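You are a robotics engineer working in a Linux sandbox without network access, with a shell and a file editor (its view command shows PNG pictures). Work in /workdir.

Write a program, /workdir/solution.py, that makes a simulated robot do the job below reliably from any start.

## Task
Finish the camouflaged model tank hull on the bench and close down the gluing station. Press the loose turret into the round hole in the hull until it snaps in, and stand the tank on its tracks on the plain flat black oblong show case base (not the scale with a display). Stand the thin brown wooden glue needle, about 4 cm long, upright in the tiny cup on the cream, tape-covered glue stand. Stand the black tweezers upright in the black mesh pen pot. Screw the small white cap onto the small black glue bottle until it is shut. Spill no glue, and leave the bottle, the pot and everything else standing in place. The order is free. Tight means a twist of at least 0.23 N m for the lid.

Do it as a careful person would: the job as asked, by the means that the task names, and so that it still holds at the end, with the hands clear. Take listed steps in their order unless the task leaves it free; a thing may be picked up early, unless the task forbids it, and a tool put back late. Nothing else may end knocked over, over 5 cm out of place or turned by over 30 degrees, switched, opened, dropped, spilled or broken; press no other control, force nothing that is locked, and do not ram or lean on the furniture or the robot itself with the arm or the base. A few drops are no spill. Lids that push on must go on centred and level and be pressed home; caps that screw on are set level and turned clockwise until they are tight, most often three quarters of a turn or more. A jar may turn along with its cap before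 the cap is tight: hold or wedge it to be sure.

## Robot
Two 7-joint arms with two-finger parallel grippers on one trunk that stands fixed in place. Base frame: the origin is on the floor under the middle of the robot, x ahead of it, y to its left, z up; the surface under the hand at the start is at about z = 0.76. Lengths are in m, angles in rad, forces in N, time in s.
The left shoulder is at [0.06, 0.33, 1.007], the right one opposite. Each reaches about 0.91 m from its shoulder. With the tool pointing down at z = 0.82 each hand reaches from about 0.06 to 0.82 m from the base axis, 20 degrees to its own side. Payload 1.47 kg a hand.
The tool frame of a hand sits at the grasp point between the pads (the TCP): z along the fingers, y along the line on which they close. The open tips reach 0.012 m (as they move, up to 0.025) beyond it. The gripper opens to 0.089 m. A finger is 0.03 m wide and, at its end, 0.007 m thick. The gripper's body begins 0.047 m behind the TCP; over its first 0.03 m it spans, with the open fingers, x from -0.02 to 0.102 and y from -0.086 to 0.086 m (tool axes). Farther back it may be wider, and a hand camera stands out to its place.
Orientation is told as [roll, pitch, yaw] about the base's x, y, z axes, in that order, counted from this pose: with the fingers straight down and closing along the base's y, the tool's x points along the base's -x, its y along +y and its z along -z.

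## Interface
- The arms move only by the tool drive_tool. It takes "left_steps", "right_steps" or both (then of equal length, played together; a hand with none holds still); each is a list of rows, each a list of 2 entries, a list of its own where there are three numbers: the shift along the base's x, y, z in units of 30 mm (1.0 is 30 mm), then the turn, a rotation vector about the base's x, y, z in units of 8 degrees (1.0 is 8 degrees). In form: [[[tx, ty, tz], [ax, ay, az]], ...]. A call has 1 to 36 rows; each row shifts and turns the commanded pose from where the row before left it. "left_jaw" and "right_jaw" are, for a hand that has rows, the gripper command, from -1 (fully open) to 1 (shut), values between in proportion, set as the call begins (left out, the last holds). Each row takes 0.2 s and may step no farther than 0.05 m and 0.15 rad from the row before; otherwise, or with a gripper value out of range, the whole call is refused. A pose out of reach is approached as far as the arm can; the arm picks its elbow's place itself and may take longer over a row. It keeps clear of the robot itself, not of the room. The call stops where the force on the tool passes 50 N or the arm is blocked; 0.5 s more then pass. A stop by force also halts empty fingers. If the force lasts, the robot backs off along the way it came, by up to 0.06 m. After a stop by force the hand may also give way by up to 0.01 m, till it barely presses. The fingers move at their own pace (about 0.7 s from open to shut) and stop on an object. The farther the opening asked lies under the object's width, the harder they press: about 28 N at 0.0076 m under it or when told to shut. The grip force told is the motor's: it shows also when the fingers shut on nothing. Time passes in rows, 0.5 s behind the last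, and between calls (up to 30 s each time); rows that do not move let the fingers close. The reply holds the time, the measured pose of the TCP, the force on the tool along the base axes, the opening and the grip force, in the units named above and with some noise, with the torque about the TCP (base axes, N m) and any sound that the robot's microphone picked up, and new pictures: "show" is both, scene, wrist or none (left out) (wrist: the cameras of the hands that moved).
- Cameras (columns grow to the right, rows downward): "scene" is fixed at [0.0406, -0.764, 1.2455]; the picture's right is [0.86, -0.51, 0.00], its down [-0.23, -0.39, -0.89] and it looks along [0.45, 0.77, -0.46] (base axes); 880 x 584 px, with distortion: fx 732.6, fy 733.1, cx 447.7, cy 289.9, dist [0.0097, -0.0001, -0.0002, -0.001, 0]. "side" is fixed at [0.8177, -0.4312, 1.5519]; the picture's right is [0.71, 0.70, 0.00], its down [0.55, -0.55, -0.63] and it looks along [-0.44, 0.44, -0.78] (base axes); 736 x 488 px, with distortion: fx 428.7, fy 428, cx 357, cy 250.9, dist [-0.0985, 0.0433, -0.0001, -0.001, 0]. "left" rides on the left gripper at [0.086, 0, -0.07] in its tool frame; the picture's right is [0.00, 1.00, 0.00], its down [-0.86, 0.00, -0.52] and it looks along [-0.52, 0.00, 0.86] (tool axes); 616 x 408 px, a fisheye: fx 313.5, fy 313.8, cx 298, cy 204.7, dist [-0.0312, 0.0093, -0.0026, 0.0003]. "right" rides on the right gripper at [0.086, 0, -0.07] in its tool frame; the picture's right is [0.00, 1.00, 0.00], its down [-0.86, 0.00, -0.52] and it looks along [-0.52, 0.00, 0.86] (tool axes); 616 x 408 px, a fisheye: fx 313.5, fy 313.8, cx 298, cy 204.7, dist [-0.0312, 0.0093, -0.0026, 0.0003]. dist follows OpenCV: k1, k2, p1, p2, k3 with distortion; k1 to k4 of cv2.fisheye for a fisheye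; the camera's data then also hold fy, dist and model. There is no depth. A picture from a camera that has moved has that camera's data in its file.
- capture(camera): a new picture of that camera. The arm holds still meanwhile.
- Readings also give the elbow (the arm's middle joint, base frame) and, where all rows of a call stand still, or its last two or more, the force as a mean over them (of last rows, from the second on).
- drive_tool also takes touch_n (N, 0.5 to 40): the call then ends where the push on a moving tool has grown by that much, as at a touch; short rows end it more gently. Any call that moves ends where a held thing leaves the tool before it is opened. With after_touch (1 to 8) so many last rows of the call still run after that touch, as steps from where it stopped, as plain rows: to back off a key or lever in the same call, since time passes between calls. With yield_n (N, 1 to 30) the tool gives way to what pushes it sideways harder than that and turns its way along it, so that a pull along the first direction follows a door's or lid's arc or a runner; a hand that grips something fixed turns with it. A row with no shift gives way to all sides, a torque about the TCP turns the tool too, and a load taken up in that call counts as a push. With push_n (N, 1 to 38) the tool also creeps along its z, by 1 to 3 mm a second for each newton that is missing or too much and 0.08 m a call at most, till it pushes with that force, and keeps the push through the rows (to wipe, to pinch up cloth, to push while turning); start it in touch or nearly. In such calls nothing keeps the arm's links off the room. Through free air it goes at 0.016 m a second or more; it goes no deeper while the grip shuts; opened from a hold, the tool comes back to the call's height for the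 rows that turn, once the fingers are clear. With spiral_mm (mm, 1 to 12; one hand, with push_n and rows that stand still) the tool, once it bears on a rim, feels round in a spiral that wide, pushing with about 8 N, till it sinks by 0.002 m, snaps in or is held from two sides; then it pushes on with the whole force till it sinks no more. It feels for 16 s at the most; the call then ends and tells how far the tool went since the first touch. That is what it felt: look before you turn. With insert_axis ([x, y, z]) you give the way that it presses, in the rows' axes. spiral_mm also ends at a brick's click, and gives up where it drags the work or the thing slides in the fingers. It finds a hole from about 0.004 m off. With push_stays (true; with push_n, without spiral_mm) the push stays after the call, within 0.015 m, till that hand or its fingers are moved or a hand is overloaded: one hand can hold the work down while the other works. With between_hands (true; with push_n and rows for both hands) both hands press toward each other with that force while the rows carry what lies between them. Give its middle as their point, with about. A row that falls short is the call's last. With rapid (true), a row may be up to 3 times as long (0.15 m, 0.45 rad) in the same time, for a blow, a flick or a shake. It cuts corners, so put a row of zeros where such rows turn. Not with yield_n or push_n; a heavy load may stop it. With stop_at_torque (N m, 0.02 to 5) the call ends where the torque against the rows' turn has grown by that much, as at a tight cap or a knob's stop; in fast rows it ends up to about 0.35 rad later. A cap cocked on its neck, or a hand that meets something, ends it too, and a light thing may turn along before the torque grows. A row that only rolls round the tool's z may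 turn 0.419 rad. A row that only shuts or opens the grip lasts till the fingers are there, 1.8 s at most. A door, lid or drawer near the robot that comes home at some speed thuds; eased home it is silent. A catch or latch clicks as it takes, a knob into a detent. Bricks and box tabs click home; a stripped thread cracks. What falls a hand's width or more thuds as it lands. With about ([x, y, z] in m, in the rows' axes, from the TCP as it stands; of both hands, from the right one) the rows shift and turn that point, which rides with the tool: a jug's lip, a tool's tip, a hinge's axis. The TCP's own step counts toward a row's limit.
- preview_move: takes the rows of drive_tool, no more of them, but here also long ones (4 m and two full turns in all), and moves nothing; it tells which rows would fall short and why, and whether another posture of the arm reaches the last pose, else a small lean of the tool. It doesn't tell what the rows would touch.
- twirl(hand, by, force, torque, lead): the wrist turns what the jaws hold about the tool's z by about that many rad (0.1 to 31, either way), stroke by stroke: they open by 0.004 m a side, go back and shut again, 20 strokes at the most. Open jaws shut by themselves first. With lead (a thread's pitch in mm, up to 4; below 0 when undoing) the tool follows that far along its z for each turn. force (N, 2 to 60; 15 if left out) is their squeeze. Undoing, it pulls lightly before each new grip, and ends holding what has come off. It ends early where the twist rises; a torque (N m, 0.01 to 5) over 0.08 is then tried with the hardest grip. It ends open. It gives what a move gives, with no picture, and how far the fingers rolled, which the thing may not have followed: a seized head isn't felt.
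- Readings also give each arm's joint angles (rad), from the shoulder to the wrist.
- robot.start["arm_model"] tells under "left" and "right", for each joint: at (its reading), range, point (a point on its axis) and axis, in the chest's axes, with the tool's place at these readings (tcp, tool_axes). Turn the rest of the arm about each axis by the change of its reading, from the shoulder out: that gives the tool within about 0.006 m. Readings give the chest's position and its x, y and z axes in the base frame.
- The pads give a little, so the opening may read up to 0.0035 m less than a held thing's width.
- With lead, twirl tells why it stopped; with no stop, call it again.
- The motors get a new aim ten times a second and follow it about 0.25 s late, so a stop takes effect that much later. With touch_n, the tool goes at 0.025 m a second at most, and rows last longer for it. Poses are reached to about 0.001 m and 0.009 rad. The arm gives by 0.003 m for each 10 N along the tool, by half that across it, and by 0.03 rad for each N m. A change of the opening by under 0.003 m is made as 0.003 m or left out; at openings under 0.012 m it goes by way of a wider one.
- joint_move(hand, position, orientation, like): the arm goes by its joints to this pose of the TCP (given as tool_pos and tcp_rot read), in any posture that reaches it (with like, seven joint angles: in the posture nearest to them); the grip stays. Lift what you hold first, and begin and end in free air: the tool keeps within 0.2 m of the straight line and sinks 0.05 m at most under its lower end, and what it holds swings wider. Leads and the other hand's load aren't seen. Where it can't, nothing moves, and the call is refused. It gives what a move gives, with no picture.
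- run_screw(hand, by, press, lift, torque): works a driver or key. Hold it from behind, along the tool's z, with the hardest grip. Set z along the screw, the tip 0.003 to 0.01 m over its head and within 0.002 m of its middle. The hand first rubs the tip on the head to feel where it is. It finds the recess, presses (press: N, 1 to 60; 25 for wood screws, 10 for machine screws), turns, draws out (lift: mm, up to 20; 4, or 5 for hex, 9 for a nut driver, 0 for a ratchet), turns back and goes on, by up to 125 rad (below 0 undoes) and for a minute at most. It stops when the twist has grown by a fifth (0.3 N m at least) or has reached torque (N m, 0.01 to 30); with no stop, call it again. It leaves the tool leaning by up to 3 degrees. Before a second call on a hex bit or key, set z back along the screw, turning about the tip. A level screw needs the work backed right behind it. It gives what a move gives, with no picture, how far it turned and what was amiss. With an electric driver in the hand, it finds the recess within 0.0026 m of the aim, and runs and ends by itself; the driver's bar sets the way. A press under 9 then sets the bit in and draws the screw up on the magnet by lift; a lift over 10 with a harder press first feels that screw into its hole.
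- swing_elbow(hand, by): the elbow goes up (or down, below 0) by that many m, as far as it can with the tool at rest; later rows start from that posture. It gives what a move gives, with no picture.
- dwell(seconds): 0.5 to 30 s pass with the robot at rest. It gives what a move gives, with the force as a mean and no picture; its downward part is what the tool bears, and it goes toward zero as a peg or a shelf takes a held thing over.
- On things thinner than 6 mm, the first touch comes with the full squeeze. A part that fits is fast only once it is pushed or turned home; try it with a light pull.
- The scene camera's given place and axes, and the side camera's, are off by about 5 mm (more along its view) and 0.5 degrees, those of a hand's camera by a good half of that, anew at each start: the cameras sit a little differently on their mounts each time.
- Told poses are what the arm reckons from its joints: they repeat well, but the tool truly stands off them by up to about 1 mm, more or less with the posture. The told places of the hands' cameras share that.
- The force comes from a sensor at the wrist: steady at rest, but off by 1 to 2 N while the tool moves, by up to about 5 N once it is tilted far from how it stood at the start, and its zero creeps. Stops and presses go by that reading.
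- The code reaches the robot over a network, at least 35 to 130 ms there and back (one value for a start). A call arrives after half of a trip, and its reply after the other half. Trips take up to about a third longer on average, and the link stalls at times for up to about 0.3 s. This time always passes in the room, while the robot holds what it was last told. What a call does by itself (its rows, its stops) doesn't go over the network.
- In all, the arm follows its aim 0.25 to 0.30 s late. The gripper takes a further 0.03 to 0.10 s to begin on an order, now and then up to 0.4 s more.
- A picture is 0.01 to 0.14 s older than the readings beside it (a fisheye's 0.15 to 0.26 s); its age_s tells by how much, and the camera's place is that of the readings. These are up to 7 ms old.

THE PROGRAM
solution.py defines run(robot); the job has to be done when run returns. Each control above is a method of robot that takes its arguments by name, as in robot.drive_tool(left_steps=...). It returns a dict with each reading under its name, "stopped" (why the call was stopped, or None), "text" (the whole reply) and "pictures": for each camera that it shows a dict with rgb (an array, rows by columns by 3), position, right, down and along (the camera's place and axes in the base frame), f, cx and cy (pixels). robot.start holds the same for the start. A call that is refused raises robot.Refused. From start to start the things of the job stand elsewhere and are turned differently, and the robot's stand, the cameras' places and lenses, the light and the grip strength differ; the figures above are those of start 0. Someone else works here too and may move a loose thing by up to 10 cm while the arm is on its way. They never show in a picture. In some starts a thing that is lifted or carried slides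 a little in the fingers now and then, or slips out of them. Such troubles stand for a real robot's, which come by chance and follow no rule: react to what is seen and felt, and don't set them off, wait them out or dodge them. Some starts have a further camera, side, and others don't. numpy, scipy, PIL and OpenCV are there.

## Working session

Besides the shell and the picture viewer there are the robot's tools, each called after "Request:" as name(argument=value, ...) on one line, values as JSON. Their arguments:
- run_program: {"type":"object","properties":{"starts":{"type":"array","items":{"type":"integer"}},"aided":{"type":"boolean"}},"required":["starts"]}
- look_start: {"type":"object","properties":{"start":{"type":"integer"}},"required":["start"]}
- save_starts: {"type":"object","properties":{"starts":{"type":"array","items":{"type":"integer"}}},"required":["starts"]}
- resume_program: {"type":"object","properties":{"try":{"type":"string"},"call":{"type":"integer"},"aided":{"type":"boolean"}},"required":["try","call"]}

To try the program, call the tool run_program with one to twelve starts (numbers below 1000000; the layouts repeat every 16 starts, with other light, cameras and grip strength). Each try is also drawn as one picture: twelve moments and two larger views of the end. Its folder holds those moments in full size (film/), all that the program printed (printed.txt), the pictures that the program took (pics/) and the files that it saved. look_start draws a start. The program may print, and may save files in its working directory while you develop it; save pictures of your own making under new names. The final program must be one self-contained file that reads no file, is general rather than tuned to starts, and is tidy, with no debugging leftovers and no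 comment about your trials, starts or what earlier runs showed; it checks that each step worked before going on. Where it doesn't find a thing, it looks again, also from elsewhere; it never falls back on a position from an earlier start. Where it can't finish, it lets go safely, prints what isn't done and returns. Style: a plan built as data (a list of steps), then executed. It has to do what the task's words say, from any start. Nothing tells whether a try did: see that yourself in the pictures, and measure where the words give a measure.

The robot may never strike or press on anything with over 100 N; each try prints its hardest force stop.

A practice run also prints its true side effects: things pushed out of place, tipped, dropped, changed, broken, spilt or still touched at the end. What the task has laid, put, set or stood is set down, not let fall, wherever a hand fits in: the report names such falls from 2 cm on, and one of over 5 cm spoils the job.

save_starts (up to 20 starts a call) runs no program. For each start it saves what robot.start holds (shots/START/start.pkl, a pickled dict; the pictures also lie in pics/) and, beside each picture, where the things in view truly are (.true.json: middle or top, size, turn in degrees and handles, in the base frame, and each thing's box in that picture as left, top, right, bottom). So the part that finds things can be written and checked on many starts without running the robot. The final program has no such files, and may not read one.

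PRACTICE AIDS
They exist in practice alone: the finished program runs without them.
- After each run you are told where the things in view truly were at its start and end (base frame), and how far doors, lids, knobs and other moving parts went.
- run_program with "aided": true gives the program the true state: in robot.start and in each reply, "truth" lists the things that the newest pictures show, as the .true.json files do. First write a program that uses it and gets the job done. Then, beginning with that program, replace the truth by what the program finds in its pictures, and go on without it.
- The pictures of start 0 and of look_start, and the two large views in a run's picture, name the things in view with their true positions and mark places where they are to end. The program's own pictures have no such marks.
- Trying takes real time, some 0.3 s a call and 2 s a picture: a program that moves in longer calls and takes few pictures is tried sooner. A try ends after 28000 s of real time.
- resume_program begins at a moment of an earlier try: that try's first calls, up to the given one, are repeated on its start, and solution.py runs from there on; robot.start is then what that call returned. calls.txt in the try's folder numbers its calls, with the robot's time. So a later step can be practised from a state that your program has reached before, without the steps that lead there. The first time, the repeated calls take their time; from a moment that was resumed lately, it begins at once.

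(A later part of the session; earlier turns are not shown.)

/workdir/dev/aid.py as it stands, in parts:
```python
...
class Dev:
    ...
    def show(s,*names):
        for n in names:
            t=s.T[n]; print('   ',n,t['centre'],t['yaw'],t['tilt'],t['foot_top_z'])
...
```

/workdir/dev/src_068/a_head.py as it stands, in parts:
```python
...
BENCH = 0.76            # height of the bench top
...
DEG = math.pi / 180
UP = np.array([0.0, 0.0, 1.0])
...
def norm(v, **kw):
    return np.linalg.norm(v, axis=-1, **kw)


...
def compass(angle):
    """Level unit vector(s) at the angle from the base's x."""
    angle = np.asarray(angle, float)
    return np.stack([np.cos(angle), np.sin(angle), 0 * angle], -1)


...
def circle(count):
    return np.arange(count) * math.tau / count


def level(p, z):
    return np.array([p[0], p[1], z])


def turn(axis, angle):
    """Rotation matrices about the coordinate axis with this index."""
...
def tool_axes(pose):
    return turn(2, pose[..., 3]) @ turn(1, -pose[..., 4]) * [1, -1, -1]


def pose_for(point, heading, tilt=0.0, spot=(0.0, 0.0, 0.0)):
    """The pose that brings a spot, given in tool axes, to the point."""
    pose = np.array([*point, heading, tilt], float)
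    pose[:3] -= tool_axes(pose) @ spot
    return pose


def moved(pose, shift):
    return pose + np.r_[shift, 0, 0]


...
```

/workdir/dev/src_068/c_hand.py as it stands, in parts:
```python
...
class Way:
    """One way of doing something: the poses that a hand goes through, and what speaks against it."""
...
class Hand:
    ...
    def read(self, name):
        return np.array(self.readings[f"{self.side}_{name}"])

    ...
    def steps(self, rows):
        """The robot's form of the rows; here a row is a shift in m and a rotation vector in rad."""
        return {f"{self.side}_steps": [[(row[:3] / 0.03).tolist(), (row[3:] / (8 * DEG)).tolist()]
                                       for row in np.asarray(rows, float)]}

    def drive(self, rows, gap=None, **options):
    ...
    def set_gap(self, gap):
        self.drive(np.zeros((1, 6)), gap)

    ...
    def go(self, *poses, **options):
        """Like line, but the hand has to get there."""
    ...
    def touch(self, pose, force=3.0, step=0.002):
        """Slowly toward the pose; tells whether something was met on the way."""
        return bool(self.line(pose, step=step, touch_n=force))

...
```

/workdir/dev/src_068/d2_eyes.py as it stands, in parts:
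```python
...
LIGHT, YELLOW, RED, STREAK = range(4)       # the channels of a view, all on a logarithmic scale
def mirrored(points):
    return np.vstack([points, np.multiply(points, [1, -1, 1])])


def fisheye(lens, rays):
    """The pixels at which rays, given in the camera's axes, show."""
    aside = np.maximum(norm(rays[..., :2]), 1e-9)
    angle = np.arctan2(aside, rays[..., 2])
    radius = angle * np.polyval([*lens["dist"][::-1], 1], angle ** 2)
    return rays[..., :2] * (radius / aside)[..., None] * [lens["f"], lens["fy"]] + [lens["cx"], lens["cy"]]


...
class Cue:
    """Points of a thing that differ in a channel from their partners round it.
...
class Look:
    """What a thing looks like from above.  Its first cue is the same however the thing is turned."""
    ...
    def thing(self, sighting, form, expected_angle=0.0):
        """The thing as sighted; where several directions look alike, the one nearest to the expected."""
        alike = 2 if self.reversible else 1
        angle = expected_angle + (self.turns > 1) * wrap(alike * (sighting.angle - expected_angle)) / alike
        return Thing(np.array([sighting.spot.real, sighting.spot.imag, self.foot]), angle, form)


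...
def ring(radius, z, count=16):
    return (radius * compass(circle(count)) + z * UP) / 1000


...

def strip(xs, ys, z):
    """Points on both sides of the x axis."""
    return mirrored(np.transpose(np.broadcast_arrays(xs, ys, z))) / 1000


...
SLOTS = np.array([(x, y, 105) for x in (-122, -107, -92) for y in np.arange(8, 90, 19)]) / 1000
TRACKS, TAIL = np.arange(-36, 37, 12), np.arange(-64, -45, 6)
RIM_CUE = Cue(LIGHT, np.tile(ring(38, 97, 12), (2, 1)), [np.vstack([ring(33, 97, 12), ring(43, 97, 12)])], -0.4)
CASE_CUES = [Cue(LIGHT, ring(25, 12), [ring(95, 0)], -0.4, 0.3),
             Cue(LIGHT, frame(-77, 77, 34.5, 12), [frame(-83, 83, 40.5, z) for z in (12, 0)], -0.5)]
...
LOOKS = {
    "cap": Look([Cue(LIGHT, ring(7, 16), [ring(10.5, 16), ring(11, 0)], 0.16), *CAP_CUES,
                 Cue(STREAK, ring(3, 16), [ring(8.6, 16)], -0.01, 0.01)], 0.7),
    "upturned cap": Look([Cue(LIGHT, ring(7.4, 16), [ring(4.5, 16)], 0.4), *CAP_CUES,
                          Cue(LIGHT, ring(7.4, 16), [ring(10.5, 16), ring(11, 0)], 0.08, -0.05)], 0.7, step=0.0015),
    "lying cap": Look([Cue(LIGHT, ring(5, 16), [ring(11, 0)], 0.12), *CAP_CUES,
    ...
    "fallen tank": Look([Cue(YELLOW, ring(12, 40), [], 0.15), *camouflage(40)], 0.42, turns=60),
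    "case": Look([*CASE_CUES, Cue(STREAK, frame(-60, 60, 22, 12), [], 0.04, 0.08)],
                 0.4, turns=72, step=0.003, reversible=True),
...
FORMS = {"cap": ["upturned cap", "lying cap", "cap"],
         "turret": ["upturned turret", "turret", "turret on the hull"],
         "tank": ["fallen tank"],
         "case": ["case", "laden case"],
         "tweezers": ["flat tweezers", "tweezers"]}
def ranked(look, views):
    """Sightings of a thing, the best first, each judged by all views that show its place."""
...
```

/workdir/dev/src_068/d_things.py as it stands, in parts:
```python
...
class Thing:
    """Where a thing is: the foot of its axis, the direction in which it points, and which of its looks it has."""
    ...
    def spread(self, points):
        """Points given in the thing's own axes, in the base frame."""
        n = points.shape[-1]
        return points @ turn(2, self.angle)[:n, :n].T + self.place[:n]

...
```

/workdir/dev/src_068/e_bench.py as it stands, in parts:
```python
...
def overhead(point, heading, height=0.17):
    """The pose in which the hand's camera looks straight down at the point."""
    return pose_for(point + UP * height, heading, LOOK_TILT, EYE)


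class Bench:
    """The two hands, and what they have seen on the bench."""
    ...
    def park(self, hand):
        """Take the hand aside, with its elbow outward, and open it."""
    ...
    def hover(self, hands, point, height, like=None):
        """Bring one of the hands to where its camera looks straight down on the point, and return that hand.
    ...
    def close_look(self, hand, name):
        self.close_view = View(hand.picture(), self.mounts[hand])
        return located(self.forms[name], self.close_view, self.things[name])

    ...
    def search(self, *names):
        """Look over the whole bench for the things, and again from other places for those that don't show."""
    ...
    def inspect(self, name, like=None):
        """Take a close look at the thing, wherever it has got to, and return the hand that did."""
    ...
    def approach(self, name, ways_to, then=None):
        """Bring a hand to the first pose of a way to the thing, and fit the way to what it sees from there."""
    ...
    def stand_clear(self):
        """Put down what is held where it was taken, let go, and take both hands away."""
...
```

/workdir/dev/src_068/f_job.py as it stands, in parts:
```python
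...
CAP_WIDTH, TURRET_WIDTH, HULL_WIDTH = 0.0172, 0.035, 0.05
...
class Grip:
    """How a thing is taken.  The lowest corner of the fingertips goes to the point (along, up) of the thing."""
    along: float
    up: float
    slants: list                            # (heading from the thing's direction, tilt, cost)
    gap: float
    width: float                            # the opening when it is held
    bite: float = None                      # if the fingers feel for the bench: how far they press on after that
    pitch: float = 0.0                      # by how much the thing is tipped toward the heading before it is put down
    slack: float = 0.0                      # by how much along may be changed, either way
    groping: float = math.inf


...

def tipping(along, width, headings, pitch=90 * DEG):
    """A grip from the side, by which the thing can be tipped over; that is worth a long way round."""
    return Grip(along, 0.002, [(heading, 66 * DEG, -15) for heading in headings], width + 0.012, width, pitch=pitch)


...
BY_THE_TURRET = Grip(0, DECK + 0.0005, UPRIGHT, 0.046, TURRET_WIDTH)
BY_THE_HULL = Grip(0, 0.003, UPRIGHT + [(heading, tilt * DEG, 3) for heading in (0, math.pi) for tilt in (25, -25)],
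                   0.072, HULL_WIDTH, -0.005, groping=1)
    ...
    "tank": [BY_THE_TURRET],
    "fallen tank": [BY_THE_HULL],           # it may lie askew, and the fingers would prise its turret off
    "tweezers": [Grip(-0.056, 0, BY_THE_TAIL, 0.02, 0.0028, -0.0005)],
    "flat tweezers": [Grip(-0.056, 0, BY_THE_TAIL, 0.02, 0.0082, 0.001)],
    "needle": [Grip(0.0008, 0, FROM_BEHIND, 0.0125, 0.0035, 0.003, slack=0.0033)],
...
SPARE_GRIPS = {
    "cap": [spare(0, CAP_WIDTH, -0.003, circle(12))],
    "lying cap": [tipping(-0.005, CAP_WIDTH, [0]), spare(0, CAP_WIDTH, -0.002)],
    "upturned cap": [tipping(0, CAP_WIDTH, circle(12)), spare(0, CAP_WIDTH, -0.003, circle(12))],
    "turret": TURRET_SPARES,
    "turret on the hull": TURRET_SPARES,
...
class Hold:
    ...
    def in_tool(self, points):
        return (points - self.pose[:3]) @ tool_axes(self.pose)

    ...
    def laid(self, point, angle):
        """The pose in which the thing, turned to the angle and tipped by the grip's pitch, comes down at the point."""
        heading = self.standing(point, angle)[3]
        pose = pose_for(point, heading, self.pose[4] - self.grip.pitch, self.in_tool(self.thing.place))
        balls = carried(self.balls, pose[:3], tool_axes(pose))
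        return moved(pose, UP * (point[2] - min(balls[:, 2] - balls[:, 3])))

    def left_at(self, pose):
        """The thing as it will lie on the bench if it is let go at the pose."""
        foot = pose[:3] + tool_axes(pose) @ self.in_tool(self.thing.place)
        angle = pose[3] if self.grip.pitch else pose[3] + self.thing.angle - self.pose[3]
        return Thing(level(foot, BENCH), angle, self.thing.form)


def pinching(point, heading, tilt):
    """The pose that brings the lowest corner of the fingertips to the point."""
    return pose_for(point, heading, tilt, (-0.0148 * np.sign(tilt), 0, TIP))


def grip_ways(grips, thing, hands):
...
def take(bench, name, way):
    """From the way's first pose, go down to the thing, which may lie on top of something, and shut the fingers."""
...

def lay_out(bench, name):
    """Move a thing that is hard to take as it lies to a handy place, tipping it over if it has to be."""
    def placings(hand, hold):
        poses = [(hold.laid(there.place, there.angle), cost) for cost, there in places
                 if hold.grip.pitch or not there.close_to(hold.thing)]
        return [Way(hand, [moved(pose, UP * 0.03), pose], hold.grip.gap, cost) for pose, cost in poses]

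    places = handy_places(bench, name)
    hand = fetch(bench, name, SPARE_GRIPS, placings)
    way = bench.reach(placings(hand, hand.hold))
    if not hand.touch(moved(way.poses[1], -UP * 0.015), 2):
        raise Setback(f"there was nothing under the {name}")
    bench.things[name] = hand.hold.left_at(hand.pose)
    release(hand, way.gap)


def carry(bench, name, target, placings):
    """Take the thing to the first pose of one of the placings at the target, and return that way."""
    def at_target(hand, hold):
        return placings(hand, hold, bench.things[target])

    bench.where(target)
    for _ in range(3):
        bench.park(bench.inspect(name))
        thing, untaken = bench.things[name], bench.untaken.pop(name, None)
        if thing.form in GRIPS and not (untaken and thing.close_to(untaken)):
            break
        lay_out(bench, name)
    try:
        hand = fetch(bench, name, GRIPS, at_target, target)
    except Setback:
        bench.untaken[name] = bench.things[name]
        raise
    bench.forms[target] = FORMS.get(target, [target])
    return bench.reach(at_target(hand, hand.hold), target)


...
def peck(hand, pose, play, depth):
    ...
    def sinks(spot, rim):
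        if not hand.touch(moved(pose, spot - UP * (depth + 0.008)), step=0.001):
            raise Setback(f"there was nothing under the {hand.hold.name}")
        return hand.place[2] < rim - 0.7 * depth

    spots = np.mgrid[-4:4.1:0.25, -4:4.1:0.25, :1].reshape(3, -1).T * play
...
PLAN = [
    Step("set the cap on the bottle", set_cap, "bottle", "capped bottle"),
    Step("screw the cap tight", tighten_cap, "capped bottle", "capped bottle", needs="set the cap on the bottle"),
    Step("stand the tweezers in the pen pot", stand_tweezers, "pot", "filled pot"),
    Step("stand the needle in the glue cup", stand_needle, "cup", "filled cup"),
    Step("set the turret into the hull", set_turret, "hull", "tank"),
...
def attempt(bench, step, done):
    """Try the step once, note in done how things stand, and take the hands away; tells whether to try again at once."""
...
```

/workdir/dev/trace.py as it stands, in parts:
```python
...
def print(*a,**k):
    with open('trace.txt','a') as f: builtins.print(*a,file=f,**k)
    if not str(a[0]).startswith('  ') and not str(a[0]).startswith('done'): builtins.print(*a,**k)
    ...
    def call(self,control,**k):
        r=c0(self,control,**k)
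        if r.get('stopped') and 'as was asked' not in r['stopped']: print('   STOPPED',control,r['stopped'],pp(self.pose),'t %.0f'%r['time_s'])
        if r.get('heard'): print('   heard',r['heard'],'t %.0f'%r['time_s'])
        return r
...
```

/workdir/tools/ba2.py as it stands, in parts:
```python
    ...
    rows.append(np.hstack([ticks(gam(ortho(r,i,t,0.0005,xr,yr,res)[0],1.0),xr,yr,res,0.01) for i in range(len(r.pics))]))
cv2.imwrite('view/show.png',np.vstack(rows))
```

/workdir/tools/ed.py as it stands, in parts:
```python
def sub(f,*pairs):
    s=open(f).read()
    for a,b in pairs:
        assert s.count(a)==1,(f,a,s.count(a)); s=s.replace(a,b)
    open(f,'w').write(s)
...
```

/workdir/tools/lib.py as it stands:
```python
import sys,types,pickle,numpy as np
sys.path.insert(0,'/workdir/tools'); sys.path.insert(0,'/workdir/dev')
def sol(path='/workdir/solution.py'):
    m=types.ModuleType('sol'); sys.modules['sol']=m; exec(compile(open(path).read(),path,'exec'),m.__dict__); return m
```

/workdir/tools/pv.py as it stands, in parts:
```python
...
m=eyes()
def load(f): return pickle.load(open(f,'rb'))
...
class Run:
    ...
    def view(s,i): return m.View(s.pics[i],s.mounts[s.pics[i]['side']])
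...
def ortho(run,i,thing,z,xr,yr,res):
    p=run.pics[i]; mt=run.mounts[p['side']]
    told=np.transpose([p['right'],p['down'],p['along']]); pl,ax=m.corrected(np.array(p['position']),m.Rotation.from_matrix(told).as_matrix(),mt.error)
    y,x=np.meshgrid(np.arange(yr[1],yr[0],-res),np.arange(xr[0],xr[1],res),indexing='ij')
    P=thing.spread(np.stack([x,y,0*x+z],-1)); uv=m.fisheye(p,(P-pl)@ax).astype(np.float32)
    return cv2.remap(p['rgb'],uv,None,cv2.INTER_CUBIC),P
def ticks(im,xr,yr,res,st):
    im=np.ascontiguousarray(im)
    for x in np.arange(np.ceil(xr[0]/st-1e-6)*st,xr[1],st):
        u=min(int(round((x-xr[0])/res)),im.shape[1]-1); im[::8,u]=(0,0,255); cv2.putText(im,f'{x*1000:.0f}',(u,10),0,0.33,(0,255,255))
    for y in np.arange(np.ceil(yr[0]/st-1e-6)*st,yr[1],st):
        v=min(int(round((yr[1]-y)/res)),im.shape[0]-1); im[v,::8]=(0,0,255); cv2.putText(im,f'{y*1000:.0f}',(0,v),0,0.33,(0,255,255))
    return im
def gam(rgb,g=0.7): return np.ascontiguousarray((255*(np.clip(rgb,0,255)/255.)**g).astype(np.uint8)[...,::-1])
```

```bash
cd /workdir; cat tools/pv.py; cat dev/e28.py; cat tools/offb.py; cat tools/mka.sh; cat tools/ed.py
```

```text
"""offline perception data"""
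import sys,glob,pickle,types,os,numpy as np,cv2,math
sys.path.insert(0,'/workdir/tools'); sys.path.insert(0,'/workdir/dev')
from mont import mont
np.set_printoptions(suppress=True,linewidth=170)
def eyes():
    m=types.ModuleType('sol'); sys.modules['sol']=m
    src=''.join(open('/workdir/src/'+f).read() for f in ('a_head.py','b_arm.py','d_things.py','d2_eyes.py'))
    src+=open('/workdir/dev/truth.py').read()
    exec(compile(src,'sol','exec'),m.__dict__); return m
m=eyes()
def load(f): return pickle.load(open(f,'rb'))
def runs(pat='runs/03[015]_start*'): return sorted(glob.glob(pat))
_c={}
def truth(p): return {t['name']+('' if 'centre' in t else '^'):t for t in p['state'].get('truth') or []}
class Run:
        s.path=path; s.files=sorted(glob.glob(path+'/[0-9]*_v.pkl')); s.pics=[load(f) for f in s.files]; s.n=8 if int(os.path.basename(path)[:3])<37 else 10
        s.mounts={}
        for side in('left','right'):
            s.mounts[side]=m.Mount([p for p in s.pics[:s.n] if p['side']==side])
        s.T0={}
        for p in s.pics[:s.n]: s.T0.update(truth(p))
    def view(s,i): return m.View(s.pics[i],s.mounts[s.pics[i]['side']])
    def true(s,i,name): return m.true_thing(truth(s.pics[i]),name)
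    def closeups(s,name):
        """indices of pictures aimed at the thing"""
        out=[]
        for i,p in enumerate(s.pics):
            t=s.true(i,name)
            if i>=s.n and t and np.hypot(*(np.array(p['position'])-t.place)[:2])<0.012 and p['position'][2]-t.place[2]<0.29:
                T=truth(p); hull,tur=T.get('model tank hull'),T.get('model turret')
                built=hull and tur and np.hypot(*np.subtract(hull['centre'],tur['centre'])[:2])<0.04
                if name in('hull','turret') and built or name=='tank' and not built: continue
                if name=='cap' and t.place[2]>0.8: continue
                if name in('cup','pot') and s.true(i,'filled '+name): continue
                if name=='case' and hull and hull['centre'][2]>0.778: continue
                out.append(i)
        return out
def ortho(run,i,thing,z,xr,yr,res):
    p=run.pics[i]; mt=run.mounts[p['side']]
    told=np.transpose([p['right'],p['down'],p['along']]); pl,ax=m.corrected(np.array(p['position']),m.Rotation.from_matrix(told).as_matrix(),mt.error)
    y,x=np.meshgrid(np.arange(yr[1],yr[0],-res),np.arange(xr[0],xr[1],res),indexing='ij')
    P=thing.spread(np.stack([x,y,0*x+z],-1)); uv=m.fisheye(p,(P-pl)@ax).astype(np.float32)
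    return cv2.remap(p['rgb'],uv,None,cv2.INTER_CUBIC),P
def ticks(im,xr,yr,res,st):
    im=np.ascontiguousarray(im)
    for x in np.arange(np.ceil(xr[0]/st-1e-6)*st,xr[1],st):
        u=min(int(round((x-xr[0])/res)),im.shape[1]-1); im[::8,u]=(0,0,255); cv2.putText(im,f'{x*1000:.0f}',(u,10),0,0.33,(0,255,255))
    for y in np.arange(np.ceil(yr[0]/st-1e-6)*st,yr[1],st):
        v=min(int(round((yr[1]-y)/res)),im.shape[0]-1); im[v,::8]=(0,0,255); cv2.putText(im,f'{y*1000:.0f}',(0,v),0,0.33,(0,255,255))
    return im
def gam(rgb,g=0.7): return np.ascontiguousarray((255*(np.clip(rgb,0,255)/255.)**g).astype(np.uint8)[...,::-1])
def run(robot):
    bench, done = Bench(robot), set()
    bench.search("curing box", "bottle", "pot", "case", "hull", "cup", "turret")
    def go(step):
        for _ in range(4):
            if not attempt(bench, step, done): break
    keep=SPARE_GRIPS["turret"]
    try:
        bench.park(bench.inspect("turret")); lay_out(bench,"turret"); bench.stand_clear()
        SPARE_GRIPS["turret"]=[tipping(-0.002, TURRET_WIDTH, [math.pi], 108 * DEG)]
        bench.park(bench.inspect("turret")); lay_out(bench,"turret"); bench.stand_clear()
    except Setback as e: print('setup',e); bench.stand_clear()
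    SPARE_GRIPS["turret"]=keep
    print('UPTURNED')
    go(PLAN[4]); go(PLAN[5])
    def placings(hand, hold, case):
        side=compass(case.angle+math.pi/2); side*=np.sign(side@(hold.thing.place-case.place))
        poses = [hold.standing(case.point(0, CASE_TOP)+side*0.047, case.angle + turned+0.25) for turned in (0, math.pi)]
        return [Way(hand, [moved(pose, UP * 0.016), pose], hold.grip.width) for pose in poses]
    try:
        way=carry(bench,"tank","case",placings); way.hand.go(moved(way.poses[1],UP*0.004)); release(way.hand,0.06)
    except Setback as e: print('setup',e)
    bench.stand_clear(); print('ASKEW')
    go(PLAN[6]); print(done)
"""a Bench rebuilt offline from a run's pictures"""
import sys,pickle,glob,numpy as np,time
sys.path.insert(0,'/workdir/tools')
from lib import sol
from fake import Fake
np.set_printoptions(suppress=True,linewidth=170,precision=3)
def load(f): return pickle.load(open(f,'rb'))
def offbench(path,at,survey=0,m=None):
    m=m or sol(); f=Fake(m.__dict__,0,verbose=False); P=lambda i:load(glob.glob(path+'/%03d_*.pkl'%i)[0])
    st=P(at)['state']
    for h in f.q: f.q[h]=np.array(st[h+'_joint angles'])
    f.start.update(f.rep()); b=m.Bench(f); H={h.side:h for h in b.hands}
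    first=[P(i) for i in range(10)]
    for s in H: b.mounts[H[s]]=m.Mount([p for p in first if p['side']==s])
    V=lambda p:m.View(p,b.mounts[H[p['side']]])
    b.views=[V(p) for p in first]
    for n in ("curing box","bottle","pot","case","hull","cup"): b.spot(n)
    if survey: b.views=[V(P(i)) for i in range(survey,survey+10)]
    b.V=lambda i:V(P(i))
    return m,f,b
#!/bin/bash
cd /workdir; cat src/a_head.py src/b_arm.py src/c_hand.py src/d_things.py src/d2_eyes.py src/e_bench.py src/f_job.py dev/truth.py dev/trace.py $@ > solution.py; python -m py_compile solution.py
def sub(f,*pairs):
    s=open(f).read()
    for a,b in pairs:
        assert s.count(a)==1,(f,a,s.count(a)); s=s.replace(a,b)
    open(f,'w').write(s)
def cut(f,a,b,new):
    s=open(f).read(); i=s.index(a); j=s.index(b,i) if b else len(s); open(f,'w').write(s[:i]+new+s[j:])
```

```bash
cd /workdir; export OMP_NUM_THREADS=1; cat > dev/o1.py <<'E'
import sys; sys.path.insert(0,'tools')
from pv import *
r=Run('runs/068_start70')
c=np.array([0.53,0.178,0.76])
idx=[i for i,p in enumerate(r.pics) if i>40 and np.hypot(*(np.array(p['position'])-c)[:2])<0.17]
print(idx)
ims=[]
for i in idx[:6]:
    t=m.Thing(c,np.radians(-108))
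    xr,yr=(-0.08,0.1),(-0.045,0.045)
    im,_=ortho(r,i,t,0.031,xr,yr,0.00033); im=ticks(gam(im),xr,yr,0.00033,0.01); cv2.putText(im,str(i),(20,30),0,0.6,(0,0,255)); ims.append(im)
cv2.imwrite('view/show.png',np.vstack([np.hstack(ims[:3]),np.hstack(ims[3:6])]))
E
python3 dev/o1.py
```

```text
[43, 44, 54, 55, 65, 74, 75, 85, 86, 96, 105, 106, 116, 117, 127, 136, 137, 146, 147, 157, 166, 167, 176, 177, 187, 196, 197]
```

View /workdir/view/show.png

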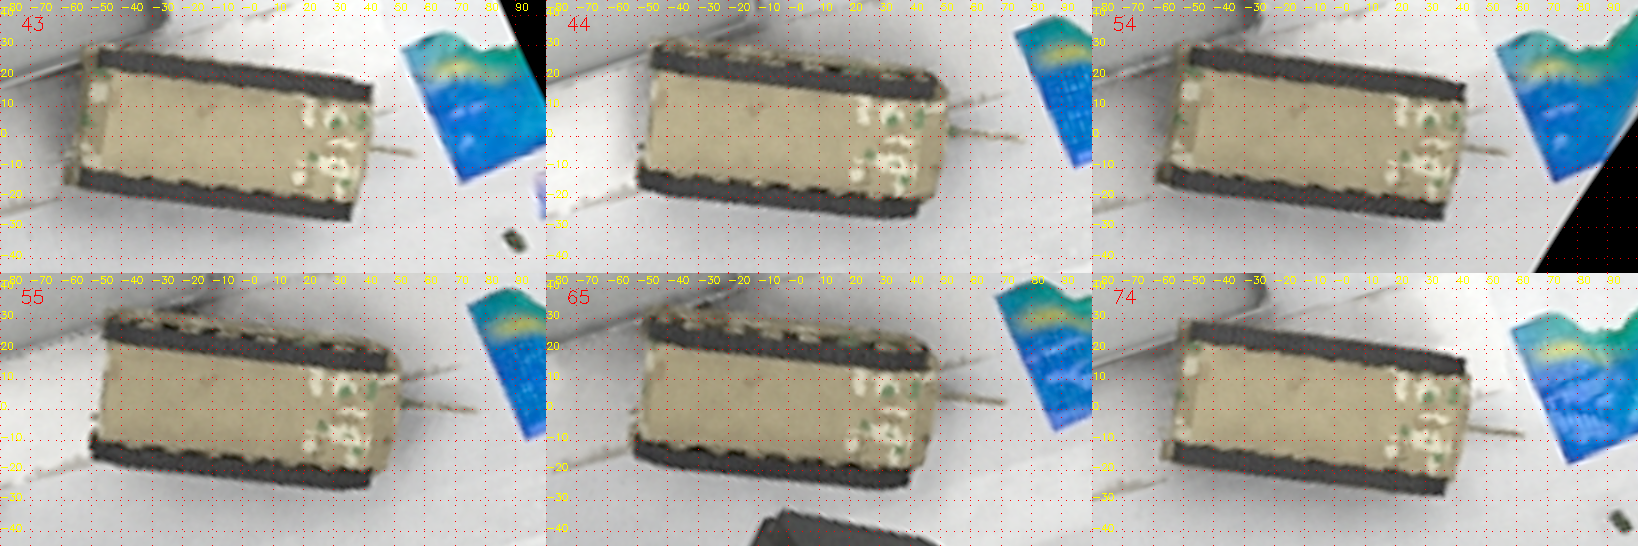

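```bash
cd /workdir; export OMP_NUM_THREADS=1; cat > dev/o2.py <<'E'
import sys; sys.path.insert(0,'tools')
from pv import *
import re
out=[]
for path in sorted(glob.glob('runs/068_start*')):
    L=open(path+'/trace.txt').read().split('\n')
    h=[l for l in L if 'located' in l and '] hull' in l]
    if not h: continue
    g=re.search(r'located \[(\d+)\] hull \S+ \[\s*(\S+)\s+(\S+)\s*\] (\S+)',h[0]); k=int(g[1]); t=m.Thing(np.array([float(g[2]),float(g[3]),0.76]),np.radians(float(g[4])))
    for i in range(10,k):
        p=load(path+'/%03d_v.pkl'%i); d=m.turn(2,-t.angle)@(np.array(p['position'])-t.place)
        dist=np.linalg.norm(d); obl=abs(d[1])/dist
        told=np.transpose([p['right'],p['down'],p['along']])
        uv=m.fisheye(p,(t.place-p['position'])@told)
        if obl>0.5 and dist<0.27 and 40<uv[0]<570 and 30<uv[1]<270: out.append((obl/dist**1,path,i,t,np.sign(d[1])))
out.sort(key=lambda o:-o[0]); ims=[]
for _,path,i,t,s in out[:6]:
    p=load(path+'/%03d_v.pkl'%i); told=np.transpose([p['right'],p['down'],p['along']])
    xr,yr,res=(-0.07,0.06),(-0.015,0.04),0.00025
    z,x=np.meshgrid(np.arange(yr[1],yr[0],-res),np.arange(xr[0],xr[1],res),indexing='ij')
    P=t.spread(np.stack([x,0*x+s*0.024,z],-1)); uv=m.fisheye(p,(P-p['position'])@told).astype(np.float32)
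    ims.append(ticks(gam(cv2.remap(p['rgb'],uv,None,cv2.INTER_CUBIC)),xr,yr,res,0.01))
cv2.imwrite('view/show.png',np.vstack([np.hstack(ims[:3]),np.hstack(ims[3:6])]))
E
python3 dev/o2.py
```

```text
(no output)
```

View /workdir/view/show.png

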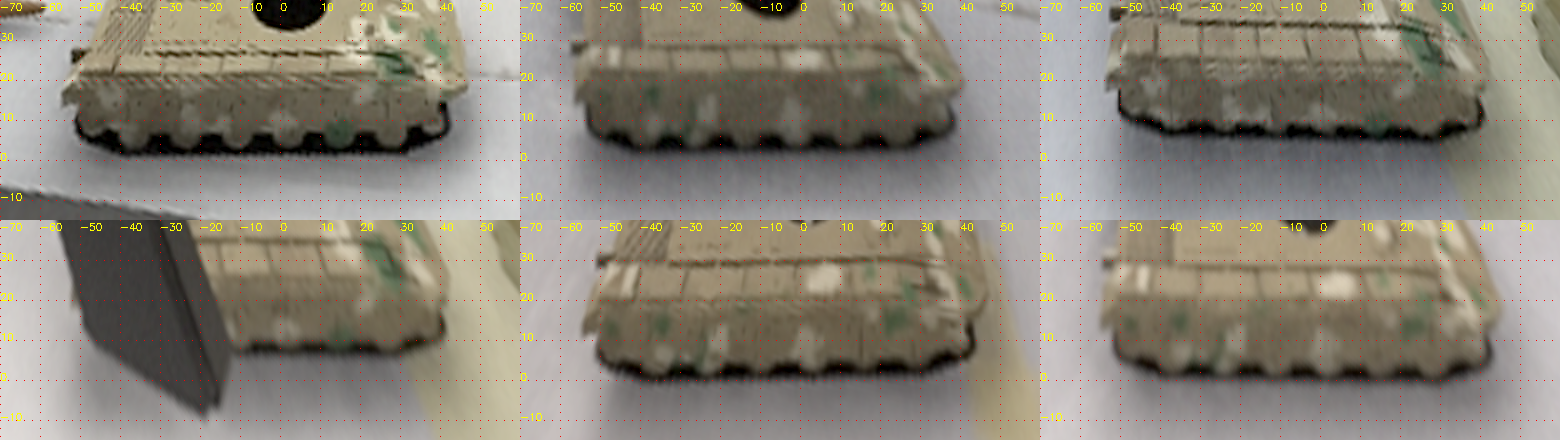

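```bash
cd /workdir; export OMP_NUM_THREADS=1; python3 - <<'E'
import sys; sys.path.insert(0,'tools')
from ed import *
sub('src/f_job.py',
("""        return hand.place[2] < rim - 0.7 * depth
""","""        return hand.place[2] < max(rim - 0.7 * depth, pose[2] - depth)
"""),
("""    slack: float = 0.0                      # by how much along may be changed, either way
""","""    throw: float = 0.0                      # and how far it falls on that way when it is let go
    slack: float = 0.0                      # by how much along may be changed, either way
"""),
("""def tipping(along, width, headings, pitch=90 * DEG):""","""def tipping(along, width, headings, pitch=90 * DEG, throw=0.0):"""),
("""    return Grip(along, 0.002, [(heading, 66 * DEG, -15) for heading in headings], width + 0.012, width, pitch=pitch)
""","""    slants = [(heading, 66 * DEG, -15) for heading in headings]
    return Grip(along, 0.002, slants, width + 0.012, width, pitch=pitch, throw=throw)
"""),
("""    "fallen tank": [BY_THE_HULL],
    "tweezers": [spare""","""    "fallen tank": [BY_THE_HULL],
    "upturned tank": [tipping(0.016, HULL_WIDTH, [math.pi], 114 * DEG, 0.055), BY_THE_HULL],
    "tweezers": [spare"""),
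("""        pose = pose_for(point, heading, self.pose[4] - self.grip.pitch, self.in_tool(self.thing.place))
""","""        short = point - compass(heading) * self.grip.throw
        pose = pose_for(short, heading, self.pose[4] - self.grip.pitch, self.in_tool(self.thing.place))
"""),
("""        foot = pose[:3] + tool_axes(pose) @ self.in_tool(self.thing.place)
""","""        foot = pose[:3] + tool_axes(pose) @ self.in_tool(self.thing.place) + compass(pose[3]) * self.grip.throw
"""),
("""def carry(bench, name, target, placings):""",'''def push_over(bench, name):
    """Push a tank that lies on its side over onto its tracks: at the turret's top, and upward, so that it won't slide."""
    def pushes(tank):
        points = tank.spread(np.array([(0, -0.037, 0.05), (0, -0.037, 0), (0, -0.002, 0.034), (0, -0.002, 0.06)]))
        return [Way(hand, [overhead(tank.place, heading), *(pinching(point, heading, 0) for point in points)], 0)
                for hand in bench.hands for heading in tank.angle + circle(2)]

    way = bench.approach(name, pushes)
    hand, tank, (_, above, behind, *onward) = way.hand, bench.things[name], way.poses
    hand.go(above)
    hand.set_gap(0)
    hand.touch(behind, 2.5)
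    hand.go(*onward, step=0.005)
    bench.things[name] = replace(tank, place=level(tank.spread(np.array([0, 0.038, 0])), BENCH))


def carry(bench, name, target, placings):'''),
("""            break
        lay_out(bench, name)
""","""            break
        (push_over if thing.form == "tank on its side" else lay_out)(bench, name)
"""))
sub('src/d2_eyes.py',
("""    "case": Look([*CASE_CUES""","""    "upturned tank": Look([Cue(YELLOW, ring(10, 30), [], 0.15),
                           *(Cue(LIGHT, row(TRACKS, 20 * side, 34), [row(TRACKS, 11 * side, 30)], -0.5) for side in (1, -1)),
                           Cue(LIGHT, strip(TRACKS, 20, 34), [strip(TRACKS, 27, 34)], -0.3, 0.2),
                           *(Cue(YELLOW, strip(inner, [3, 10], 28), [strip(outer, [6, 12], 22)], 0.12, -0.03)
                             for inner, outer in ((-46, -62), (40, 55))),
                           Cue(LIGHT, row([63, 67, 71], 0, 5), [row([63, 67, 71], 5, 5)], -0.15, 0.25, either_way=True)],
                          0.5, turns=120),
    "tank on its side": Look([Cue(YELLOW, ring(5, 34), [], 0.12),
                              Cue(LIGHT, row(TRACKS, 11.5, 34), [row(TRACKS, 2, 34)], -0.3),
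                              Cue(YELLOW, row(TRACKS, 0, 34), [row(TRACKS, 17, 34)], 0.12),
                              Cue(YELLOW, row([-12, -4, 4, 12], -15, 25), [row([-42, -34, 34, 42], -15, 25)], 0.1),
                              Cue(YELLOW, row([-42, 42], 0, 34), [row([-60, 60], 0, 34)], 0.12, -0.03)],
                             0.5, turns=72, foot=BENCH + 0.016),
    "case": Look([*CASE_CUES"""),
('''def strip(xs, ys, z):
    """Points on both sides of the x axis."""
    return mirrored(np.transpose(np.broadcast_arrays(xs, ys, z))) / 1000
''','''def row(xs, ys, z):
    return np.transpose(np.broadcast_arrays(xs, ys, z)) / 1000


def strip(xs, ys, z):
    """Points on both sides of the x axis."""
    return mirrored(row(xs, ys, z))
'''),
('''"tank": ["fallen tank"],''','''"tank": ["fallen tank", "upturned tank", "tank on its side"],'''))
E
cat > dev/o3.py <<'E'
import sys; sys.path.insert(0,'tools')
from pv import *
import time
r=Run('runs/068_start70')
for s in (41,52,62):
    views=[r.view(i) for i in range(s,s+10)]
    for f in m.FORMS['tank']:
        t=time.time(); print(s,f,[(round(x.score,2),np.round(x.spot,3),round(np.degrees(x.angle))) for x in m.ranked(m.LOOKS[f],views)[:3]],round(time.time()-t,1))
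for path,s in (('runs/065_start0',36),('runs/065_start0',80),('runs/061_start59',36),('runs/068_start64',0)):
    r=Run(path); views=[r.view(i) for i in range(s,s+10)]
    for f in m.FORMS['tank']:
        print(path,s,f,[(round(x.score,2),np.round(x.spot,3),round(np.degrees(x.angle))) for x in m.ranked(m.LOOKS[f],views)[:3]])
E
python3 dev/o3.py | sed 's/np.complex128//g'
```

```text
41 fallen tank [(np.float64(0.3), (0.659+0.463j), 110), (np.float64(0.13), (0.35+0.023j), 239), (np.float64(0.11), (0.366+0.013j), 39)] 1.8
41 upturned tank [(np.float64(1.0), (0.53+0.18j), 245), (np.float64(0.99), (0.523+0.173j), 243), (np.float64(0.87), (0.533+0.188j), 64)] 3.1
41 tank on its side [(np.float64(1.0), (0.533+0.197j), 67), (np.float64(0.83), (0.543+0.193j), 249), (np.float64(0.63), (0.256+0.55j), 72)] 2.0
52 fallen tank [(np.float64(0.13), (0.359+0j), 58), (np.float64(0.12), (0.53-0.321j), 174), (np.float64(0.11), (0.519+0.136j), 128)] 1.5
52 upturned tank [(np.float64(1.0), (0.529+0.174j), 246), (np.float64(0.88), (0.534+0.182j), 62)] 2.2
52 tank on its side [(np.float64(0.71), (0.53+0.177j), 70), (np.float64(0.7), (0.259+0.551j), 73), (np.float64(0.68), (0.528+0.17j), 61)] 1.6
62 fallen tank [(np.float64(0.58), (0.221-0.538j), 43), (np.float64(0.23), (0.365+0.011j), 60), (np.float64(0.14), (0.516-0.335j), 171)] 1.4
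62 upturned tank [(np.float64(1.0), (0.531+0.176j), 246), (np.float64(1.0), (0.525+0.173j), 243), (np.float64(0.95), (0.529+0.181j), 62)] 2.5
62 tank on its side [(np.float64(0.74), (0.268+0.168j), 102), (np.float64(0.66), (0.536+0.187j), 69), (np.float64(0.64), (0.233+0.345j), 105)] 1.7
Traceback (most recent call last):
  File "/workdir/dev/o3.py", line 10, in <module>
    r=Run(path); views=[r.view(i) for i in range(s,s+10)]
  File "/workdir/tools/pv.py", line 21, in __init__
    s.mounts[side]=m.Mount([p for p in s.pics[:s.n] if p['side']==side])
                   ~~~~~~~^^^^^^^^^^^^^^^^^^^^^^^^^^^^^^^^^^^^^^^^^^^^^^
  File "sol", line 411, in __init__
IndexError: list index out of range
```

```bash
cd /workdir; export OMP_NUM_THREADS=1; python3 - <<'E'
import sys; sys.path.insert(0,'tools')
from ed import *
sub('src/d2_eyes.py',
("""                           Cue(LIGHT, row([63, 67, 71], 0, 5), [row([63, 67, 71], 5, 5)], -0.15, 0.25, either_way=True)],
""","""                           Cue(STREAK, BOW, [BOW - [0.06, 0, 0]], 0.012, -0.012)],
"""),
("""TRACKS, TAIL =""","""BOW = strip([23, 27, 31, 35, 23, 27, 31, 35], [4] * 4 + [9] * 4, 30)
TRACKS, TAIL ="""))
E
sed -i "s/('runs\/065_start0',36),('runs\/065_start0',80),//; s/round(x.score,2)/float(round(x.score,2))/g" dev/o3.py; python3 dev/o3.py | sed 's/np.complex128//g'
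cat > dev/e29.py <<'E'
def run(robot):
    bench, done = Bench(robot), set()
    bench.search("curing box", "bottle", "pot", "case", "hull", "cup", "turret")
    def go(step):
        for _ in range(3):
            if not attempt(bench, step, done): break
    go(PLAN[4]); go(PLAN[5])
    # on its side
    try:
        bench.park(bench.inspect("tank")); lay_out(bench,"tank"); bench.stand_clear()
        way = bench.approach("tank", lambda tank: grip_ways({tank.form: [BY_THE_TURRET]}, tank, bench.hands))
        hand, tank = way.hand, bench.things["tank"]
        take(bench,"tank",way); hand.hold=None
        hand.go(moved(hand.pose,UP*0.05)); back=hand.pose
        for sign in (1,-1):
            ax=compass(tank.angle)*sign*72*DEG
            rows=[[0,0,0,*(ax/12)]]*12+[[0,0,-0.005,0,0,0]]*2
            if not any("fall short" in k for k in hand.call("preview_move",**hand.steps(rows))): break
        hand.drive(rows)
        r=hand.drive([[0,0,-0.002,0,0,0]]*30,touch_n=2.5); print('rolled',hand.place,r['stopped'])
        hand.set_gap(0.045)
        z=hand.axes[:,2]
        hand.drive([[*(-z*0.005+UP*0.0002),0,0,0]]*10+[[0,0,0.02,0,0,0]]*4+[[0,0,0,*(-ax/12)]]*12)
    except Setback as e: print('setup',e)
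    bench.stand_clear(); print('SIDE')
    try:
        for h in range(2):
            hand=bench.hover(bench.hands,tank.place+[0.02*h,0,0],0.186); bench.things["tank"]=tank; bench.close_look(hand,"tank"); bench.mishaps.append(bench.tried[-1])
        bench.park(hand); del bench.things["tank"]
        bench.park(bench.inspect("tank")); print(bench.things["tank"])
        if bench.things["tank"].form=="tank on its side": push_over(bench,"tank"); bench.stand_clear()
        bench.park(bench.inspect("tank")); print(bench.things["tank"])
        if bench.things["tank"].form=="fallen tank":
            keep=SPARE_GRIPS["fallen tank"]; SPARE_GRIPS["fallen tank"]=SPARE_GRIPS["upturned tank"]
            for _ in range(2):
                if bench.things["tank"].form=="fallen tank": lay_out(bench,"tank"); bench.stand_clear(); bench.park(bench.inspect("tank")); print(bench.things["tank"])
            SPARE_GRIPS["fallen tank"]=keep
    except Setback as e: print('setup',e)
    bench.stand_clear(); print('UPTURNED')
    go(PLAN[6]); print(done)
E
tools/mka.sh dev/e29.py; cat dev/trace.py | head -70
```

```text
41 fallen tank [(0.3, (0.659+0.463j), 110), (0.13, (0.35+0.023j), 239), (0.11, (0.366+0.013j), 39)] 1.6
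41 upturned tank [(0.99, (0.528+0.171j), 246), (0.99, (0.531+0.18j), 246)] 3.1
41 tank on its side [(1.0, (0.533+0.197j), 67), (0.83, (0.543+0.193j), 249), (0.63, (0.256+0.55j), 72)] 1.7
52 fallen tank [(0.13, (0.359+0j), 58), (0.12, (0.53-0.321j), 174), (0.11, (0.519+0.136j), 128)] 1.4
52 upturned tank [(1.0, (0.531+0.175j), 248)] 2.4
52 tank on its side [(0.71, (0.53+0.177j), 70), (0.7, (0.259+0.551j), 73), (0.68, (0.528+0.17j), 61)] 1.2
62 fallen tank [(0.58, (0.221-0.538j), 43), (0.23, (0.365+0.011j), 60), (0.14, (0.516-0.335j), 171)] 1.1
62 upturned tank [(1.0, (0.531+0.177j), 247), (1.0, (0.524+0.172j), 242)] 2.6
62 tank on its side [(0.74, (0.268+0.168j), 102), (0.66, (0.536+0.187j), 69), (0.64, (0.233+0.345j), 105)] 1.5
runs/061_start59 36 fallen tank [(0.63, (0.326+0.088j), 323), (0.27, (0.318+0.09j), 79), (0.13, (0.374-0.019j), 59)]
runs/061_start59 36 upturned tank []
runs/061_start59 36 tank on its side [(0.8, (0.214+0.348j), 98), (0.76, (0.212+0.182j), 99), (0.71, (0.21+0.338j), 85)]
runs/068_start64 0 fallen tank [(0.49, (0.61+0.269j), 182), (0.11, (0.602+0.279j), 182), (0.11, (0.376-0.028j), 60)]
runs/068_start64 0 upturned tank []
runs/068_start64 0 tank on its side [(0.73, (0.217+0.116j), 102), (0.56, (0.218+0.141j), 103), (0.55, (0.141-0.527j), 234)]

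# ---- development: trace
import builtins
def print(*a,**k):
    with open('trace.txt','a') as f: builtins.print(*a,file=f,**k)
    if not str(a[0]).startswith('  ') and not str(a[0]).startswith('done'): builtins.print(*a,**k)
def _trace():
    v0=Hand.travel
    def travel(self,room,route):
        r=v0(self,room,route)
        if not r: print('   barred',self.side,route.by_joints,np.round(route.way.poses[0],3),self.readings.get('text','')[:200] if not route.by_joints else '')
        elif abs(self.joints-route.trail[12 if route.by_joints else 36]).max()>0.4: print('   posture off',np.round(self.joints,2),np.round(route.trail[12 if route.by_joints else 36],2))
        return r
    Hand.travel=travel
    def pp(p): return '%s %s'%(np.round(p[:3],4),np.round(p[3:]/DEG))
    r0=Bench.reach
    def reach(self,ways,*touching,then=None):
        t=time.process_time(); w=r0(self,ways,*touching,then=then)
        print('   reach',touching,w.hand.side,pp(w.poses[0]),'->',pp(w.poses[-1]) if len(w.poses)>1 else '','cost %.1f cpu %.1f t %.0f'%(w.cost,time.process_time()-t,w.hand.readings['time_s']))
        if w.hand.hold and SHOOT: w.hand.picture()
        return w
    Bench.reach=reach
    t0=Hand.touch
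    ln0=Hand.line
    def line(self,*poses,step=None,**k):
        F=self.read('wrist_force'); r=ln0(self,*poses,step=step,**k)
        if step==0.0025: print('   peck',pp(self.pose),'dF %.1f'%(self.read('wrist_force')-F)[2])
        return r
    Hand.line=line
    def touch(self,pose,force=3.0,step=0.002):
        r=t0(self,pose,force,step); print('   touch',r,pp(self.pose),'aim z %.4f'%pose[2],'F',self.read('wrist_force'),'gap',self.gap); return r
    Hand.touch=touch
    p0=Hand.press
    def press(self,rows,force):
        r=p0(self,rows,force); print('   press',pp(self.pose),'F',self.read('wrist_force')); return r
    Hand.press=press
    c0=Hand.call
    def call(self,control,**k):
        r=c0(self,control,**k)
        if r.get('stopped') and 'as was asked' not in r['stopped']: print('   STOPPED',control,r['stopped'],pp(self.pose),'t %.0f'%r['time_s'])
        if r.get('heard'): print('   heard',r['heard'],'t %.0f'%r['time_s'])
        return r
    Hand.call=call
    li0=Hand.lift
    def lift(self):
        r=li0(self); print('   lift',r); return r
    Hand.lift=lift
    g0=Hand.set_gap
    def set_gap(self,gap):
        g0(self,gap)
        if gap==0: print('   shut',self.side,self.gap,pp(self.pose),'F',self.read('wrist_force'))
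    Hand.set_gap=set_gap
    N=[0]; last={}; now={}
    def picture(hand):
        hand.call('dwell',seconds=0.5); rep=hand.robot.capture(camera=hand.side); d=dict(rep['pictures'][hand.side])
        d['state']={k:v for k,v in hand.readings.items() if k not in('pictures','text','arm_model')}; d['state']['truth']=rep.get('truth'); d['side']=hand.side; d['held']=hand.hold.name if hand.hold else None
        if 'rgb' in d: pickle.dump(d,open('%03d_%s.pkl'%(N[0],'held' if hand.hold else 'v'),'wb'))
        T={t['name']+('' if 'centre' in t else '^'):t for t in rep.get('truth') or []}; now.update(T)
        for k,t in T.items():
            if 'centre' in t and 'yaw' in t and not any(w in k for w in('wheel','stowage','hatch','scrap','card')):
                o=last.get(k)
                if o and (norm(np.subtract(o['centre'],t['centre']))>0.0025 or abs(wrap((o['yaw']-t['yaw'])*DEG))>0.07): print('      [%d t=%.0f] %s: %s %s -> %s %s tilt %s'%(N[0],hand.readings['time_s'],k,o['centre'],o['yaw'],t['centre'],t['yaw'],t['tilt'])); last[k]=t
                elif not o: last[k]=t
        N[0]+=1
        return d
    Hand.picture=picture
    def versus(name,seen):
        t=true_ref(now,name)
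        if not seen: return 'None'
        return '%s %.0f'%(np.round(seen.place[:2],4),seen.angle/DEG)+(' err %s %.1f'%(np.round((seen.place-t.place)[:2]*1e3,1),wrap(seen.angle-t.angle)/DEG*(LOOKS[name].turns>1)) if t else '')
```

```bash
cd /workdir; export OMP_NUM_THREADS=1; python3 - <<'E'
import sys; sys.path.insert(0,'tools')
from ed import *
sub('src/d2_eyes.py',
("""                              Cue(YELLOW, row([-42, 42], 0, 34), [row([-60, 60], 0, 34)], 0.12, -0.03)],
""","""                              Cue(LIGHT, row(TRACKS, 11.5, 34), [row(TRACKS, 22, 34)], -0.5, 0.3),
                              *(Cue(YELLOW, strip(42 * end, [1, 3], 34), [strip(60 * end, [1, 3], 34)], 0.12)
                                for end in (1, -1))],
"""))
E
python3 dev/o3.py | sed 's/np.complex128//g' | grep side; tools/mka.sh dev/e29.py
```

```text
41 tank on its side [(1.0, (0.532+0.197j), 67), (0.53, (0.528+0.177j), 71), (0.32, (0.543+0.188j), 247)] 1.0
52 tank on its side [(0.67, (0.529+0.178j), 71), (0.47, (0.526+0.171j), 71), (0.42, (0.538+0.165j), 245)] 1.2
62 tank on its side [(0.55, (0.546+0.175j), 240), (0.47, (0.532+0.18j), 71), (0.33, (0.54+0.171j), 246)] 1.4
runs/061_start59 36 tank on its side [(0.53, (0.211+0.181j), 97), (0.42, (0.21+0.338j), 84), (0.15, (0.211-0.266j), 96)]
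runs/068_start64 0 tank on its side [(0.24, (0.236+0.502j), 272), (0.22, (0.213-0.267j), 96), (0.21, (0.216+0.147j), 101)]
```

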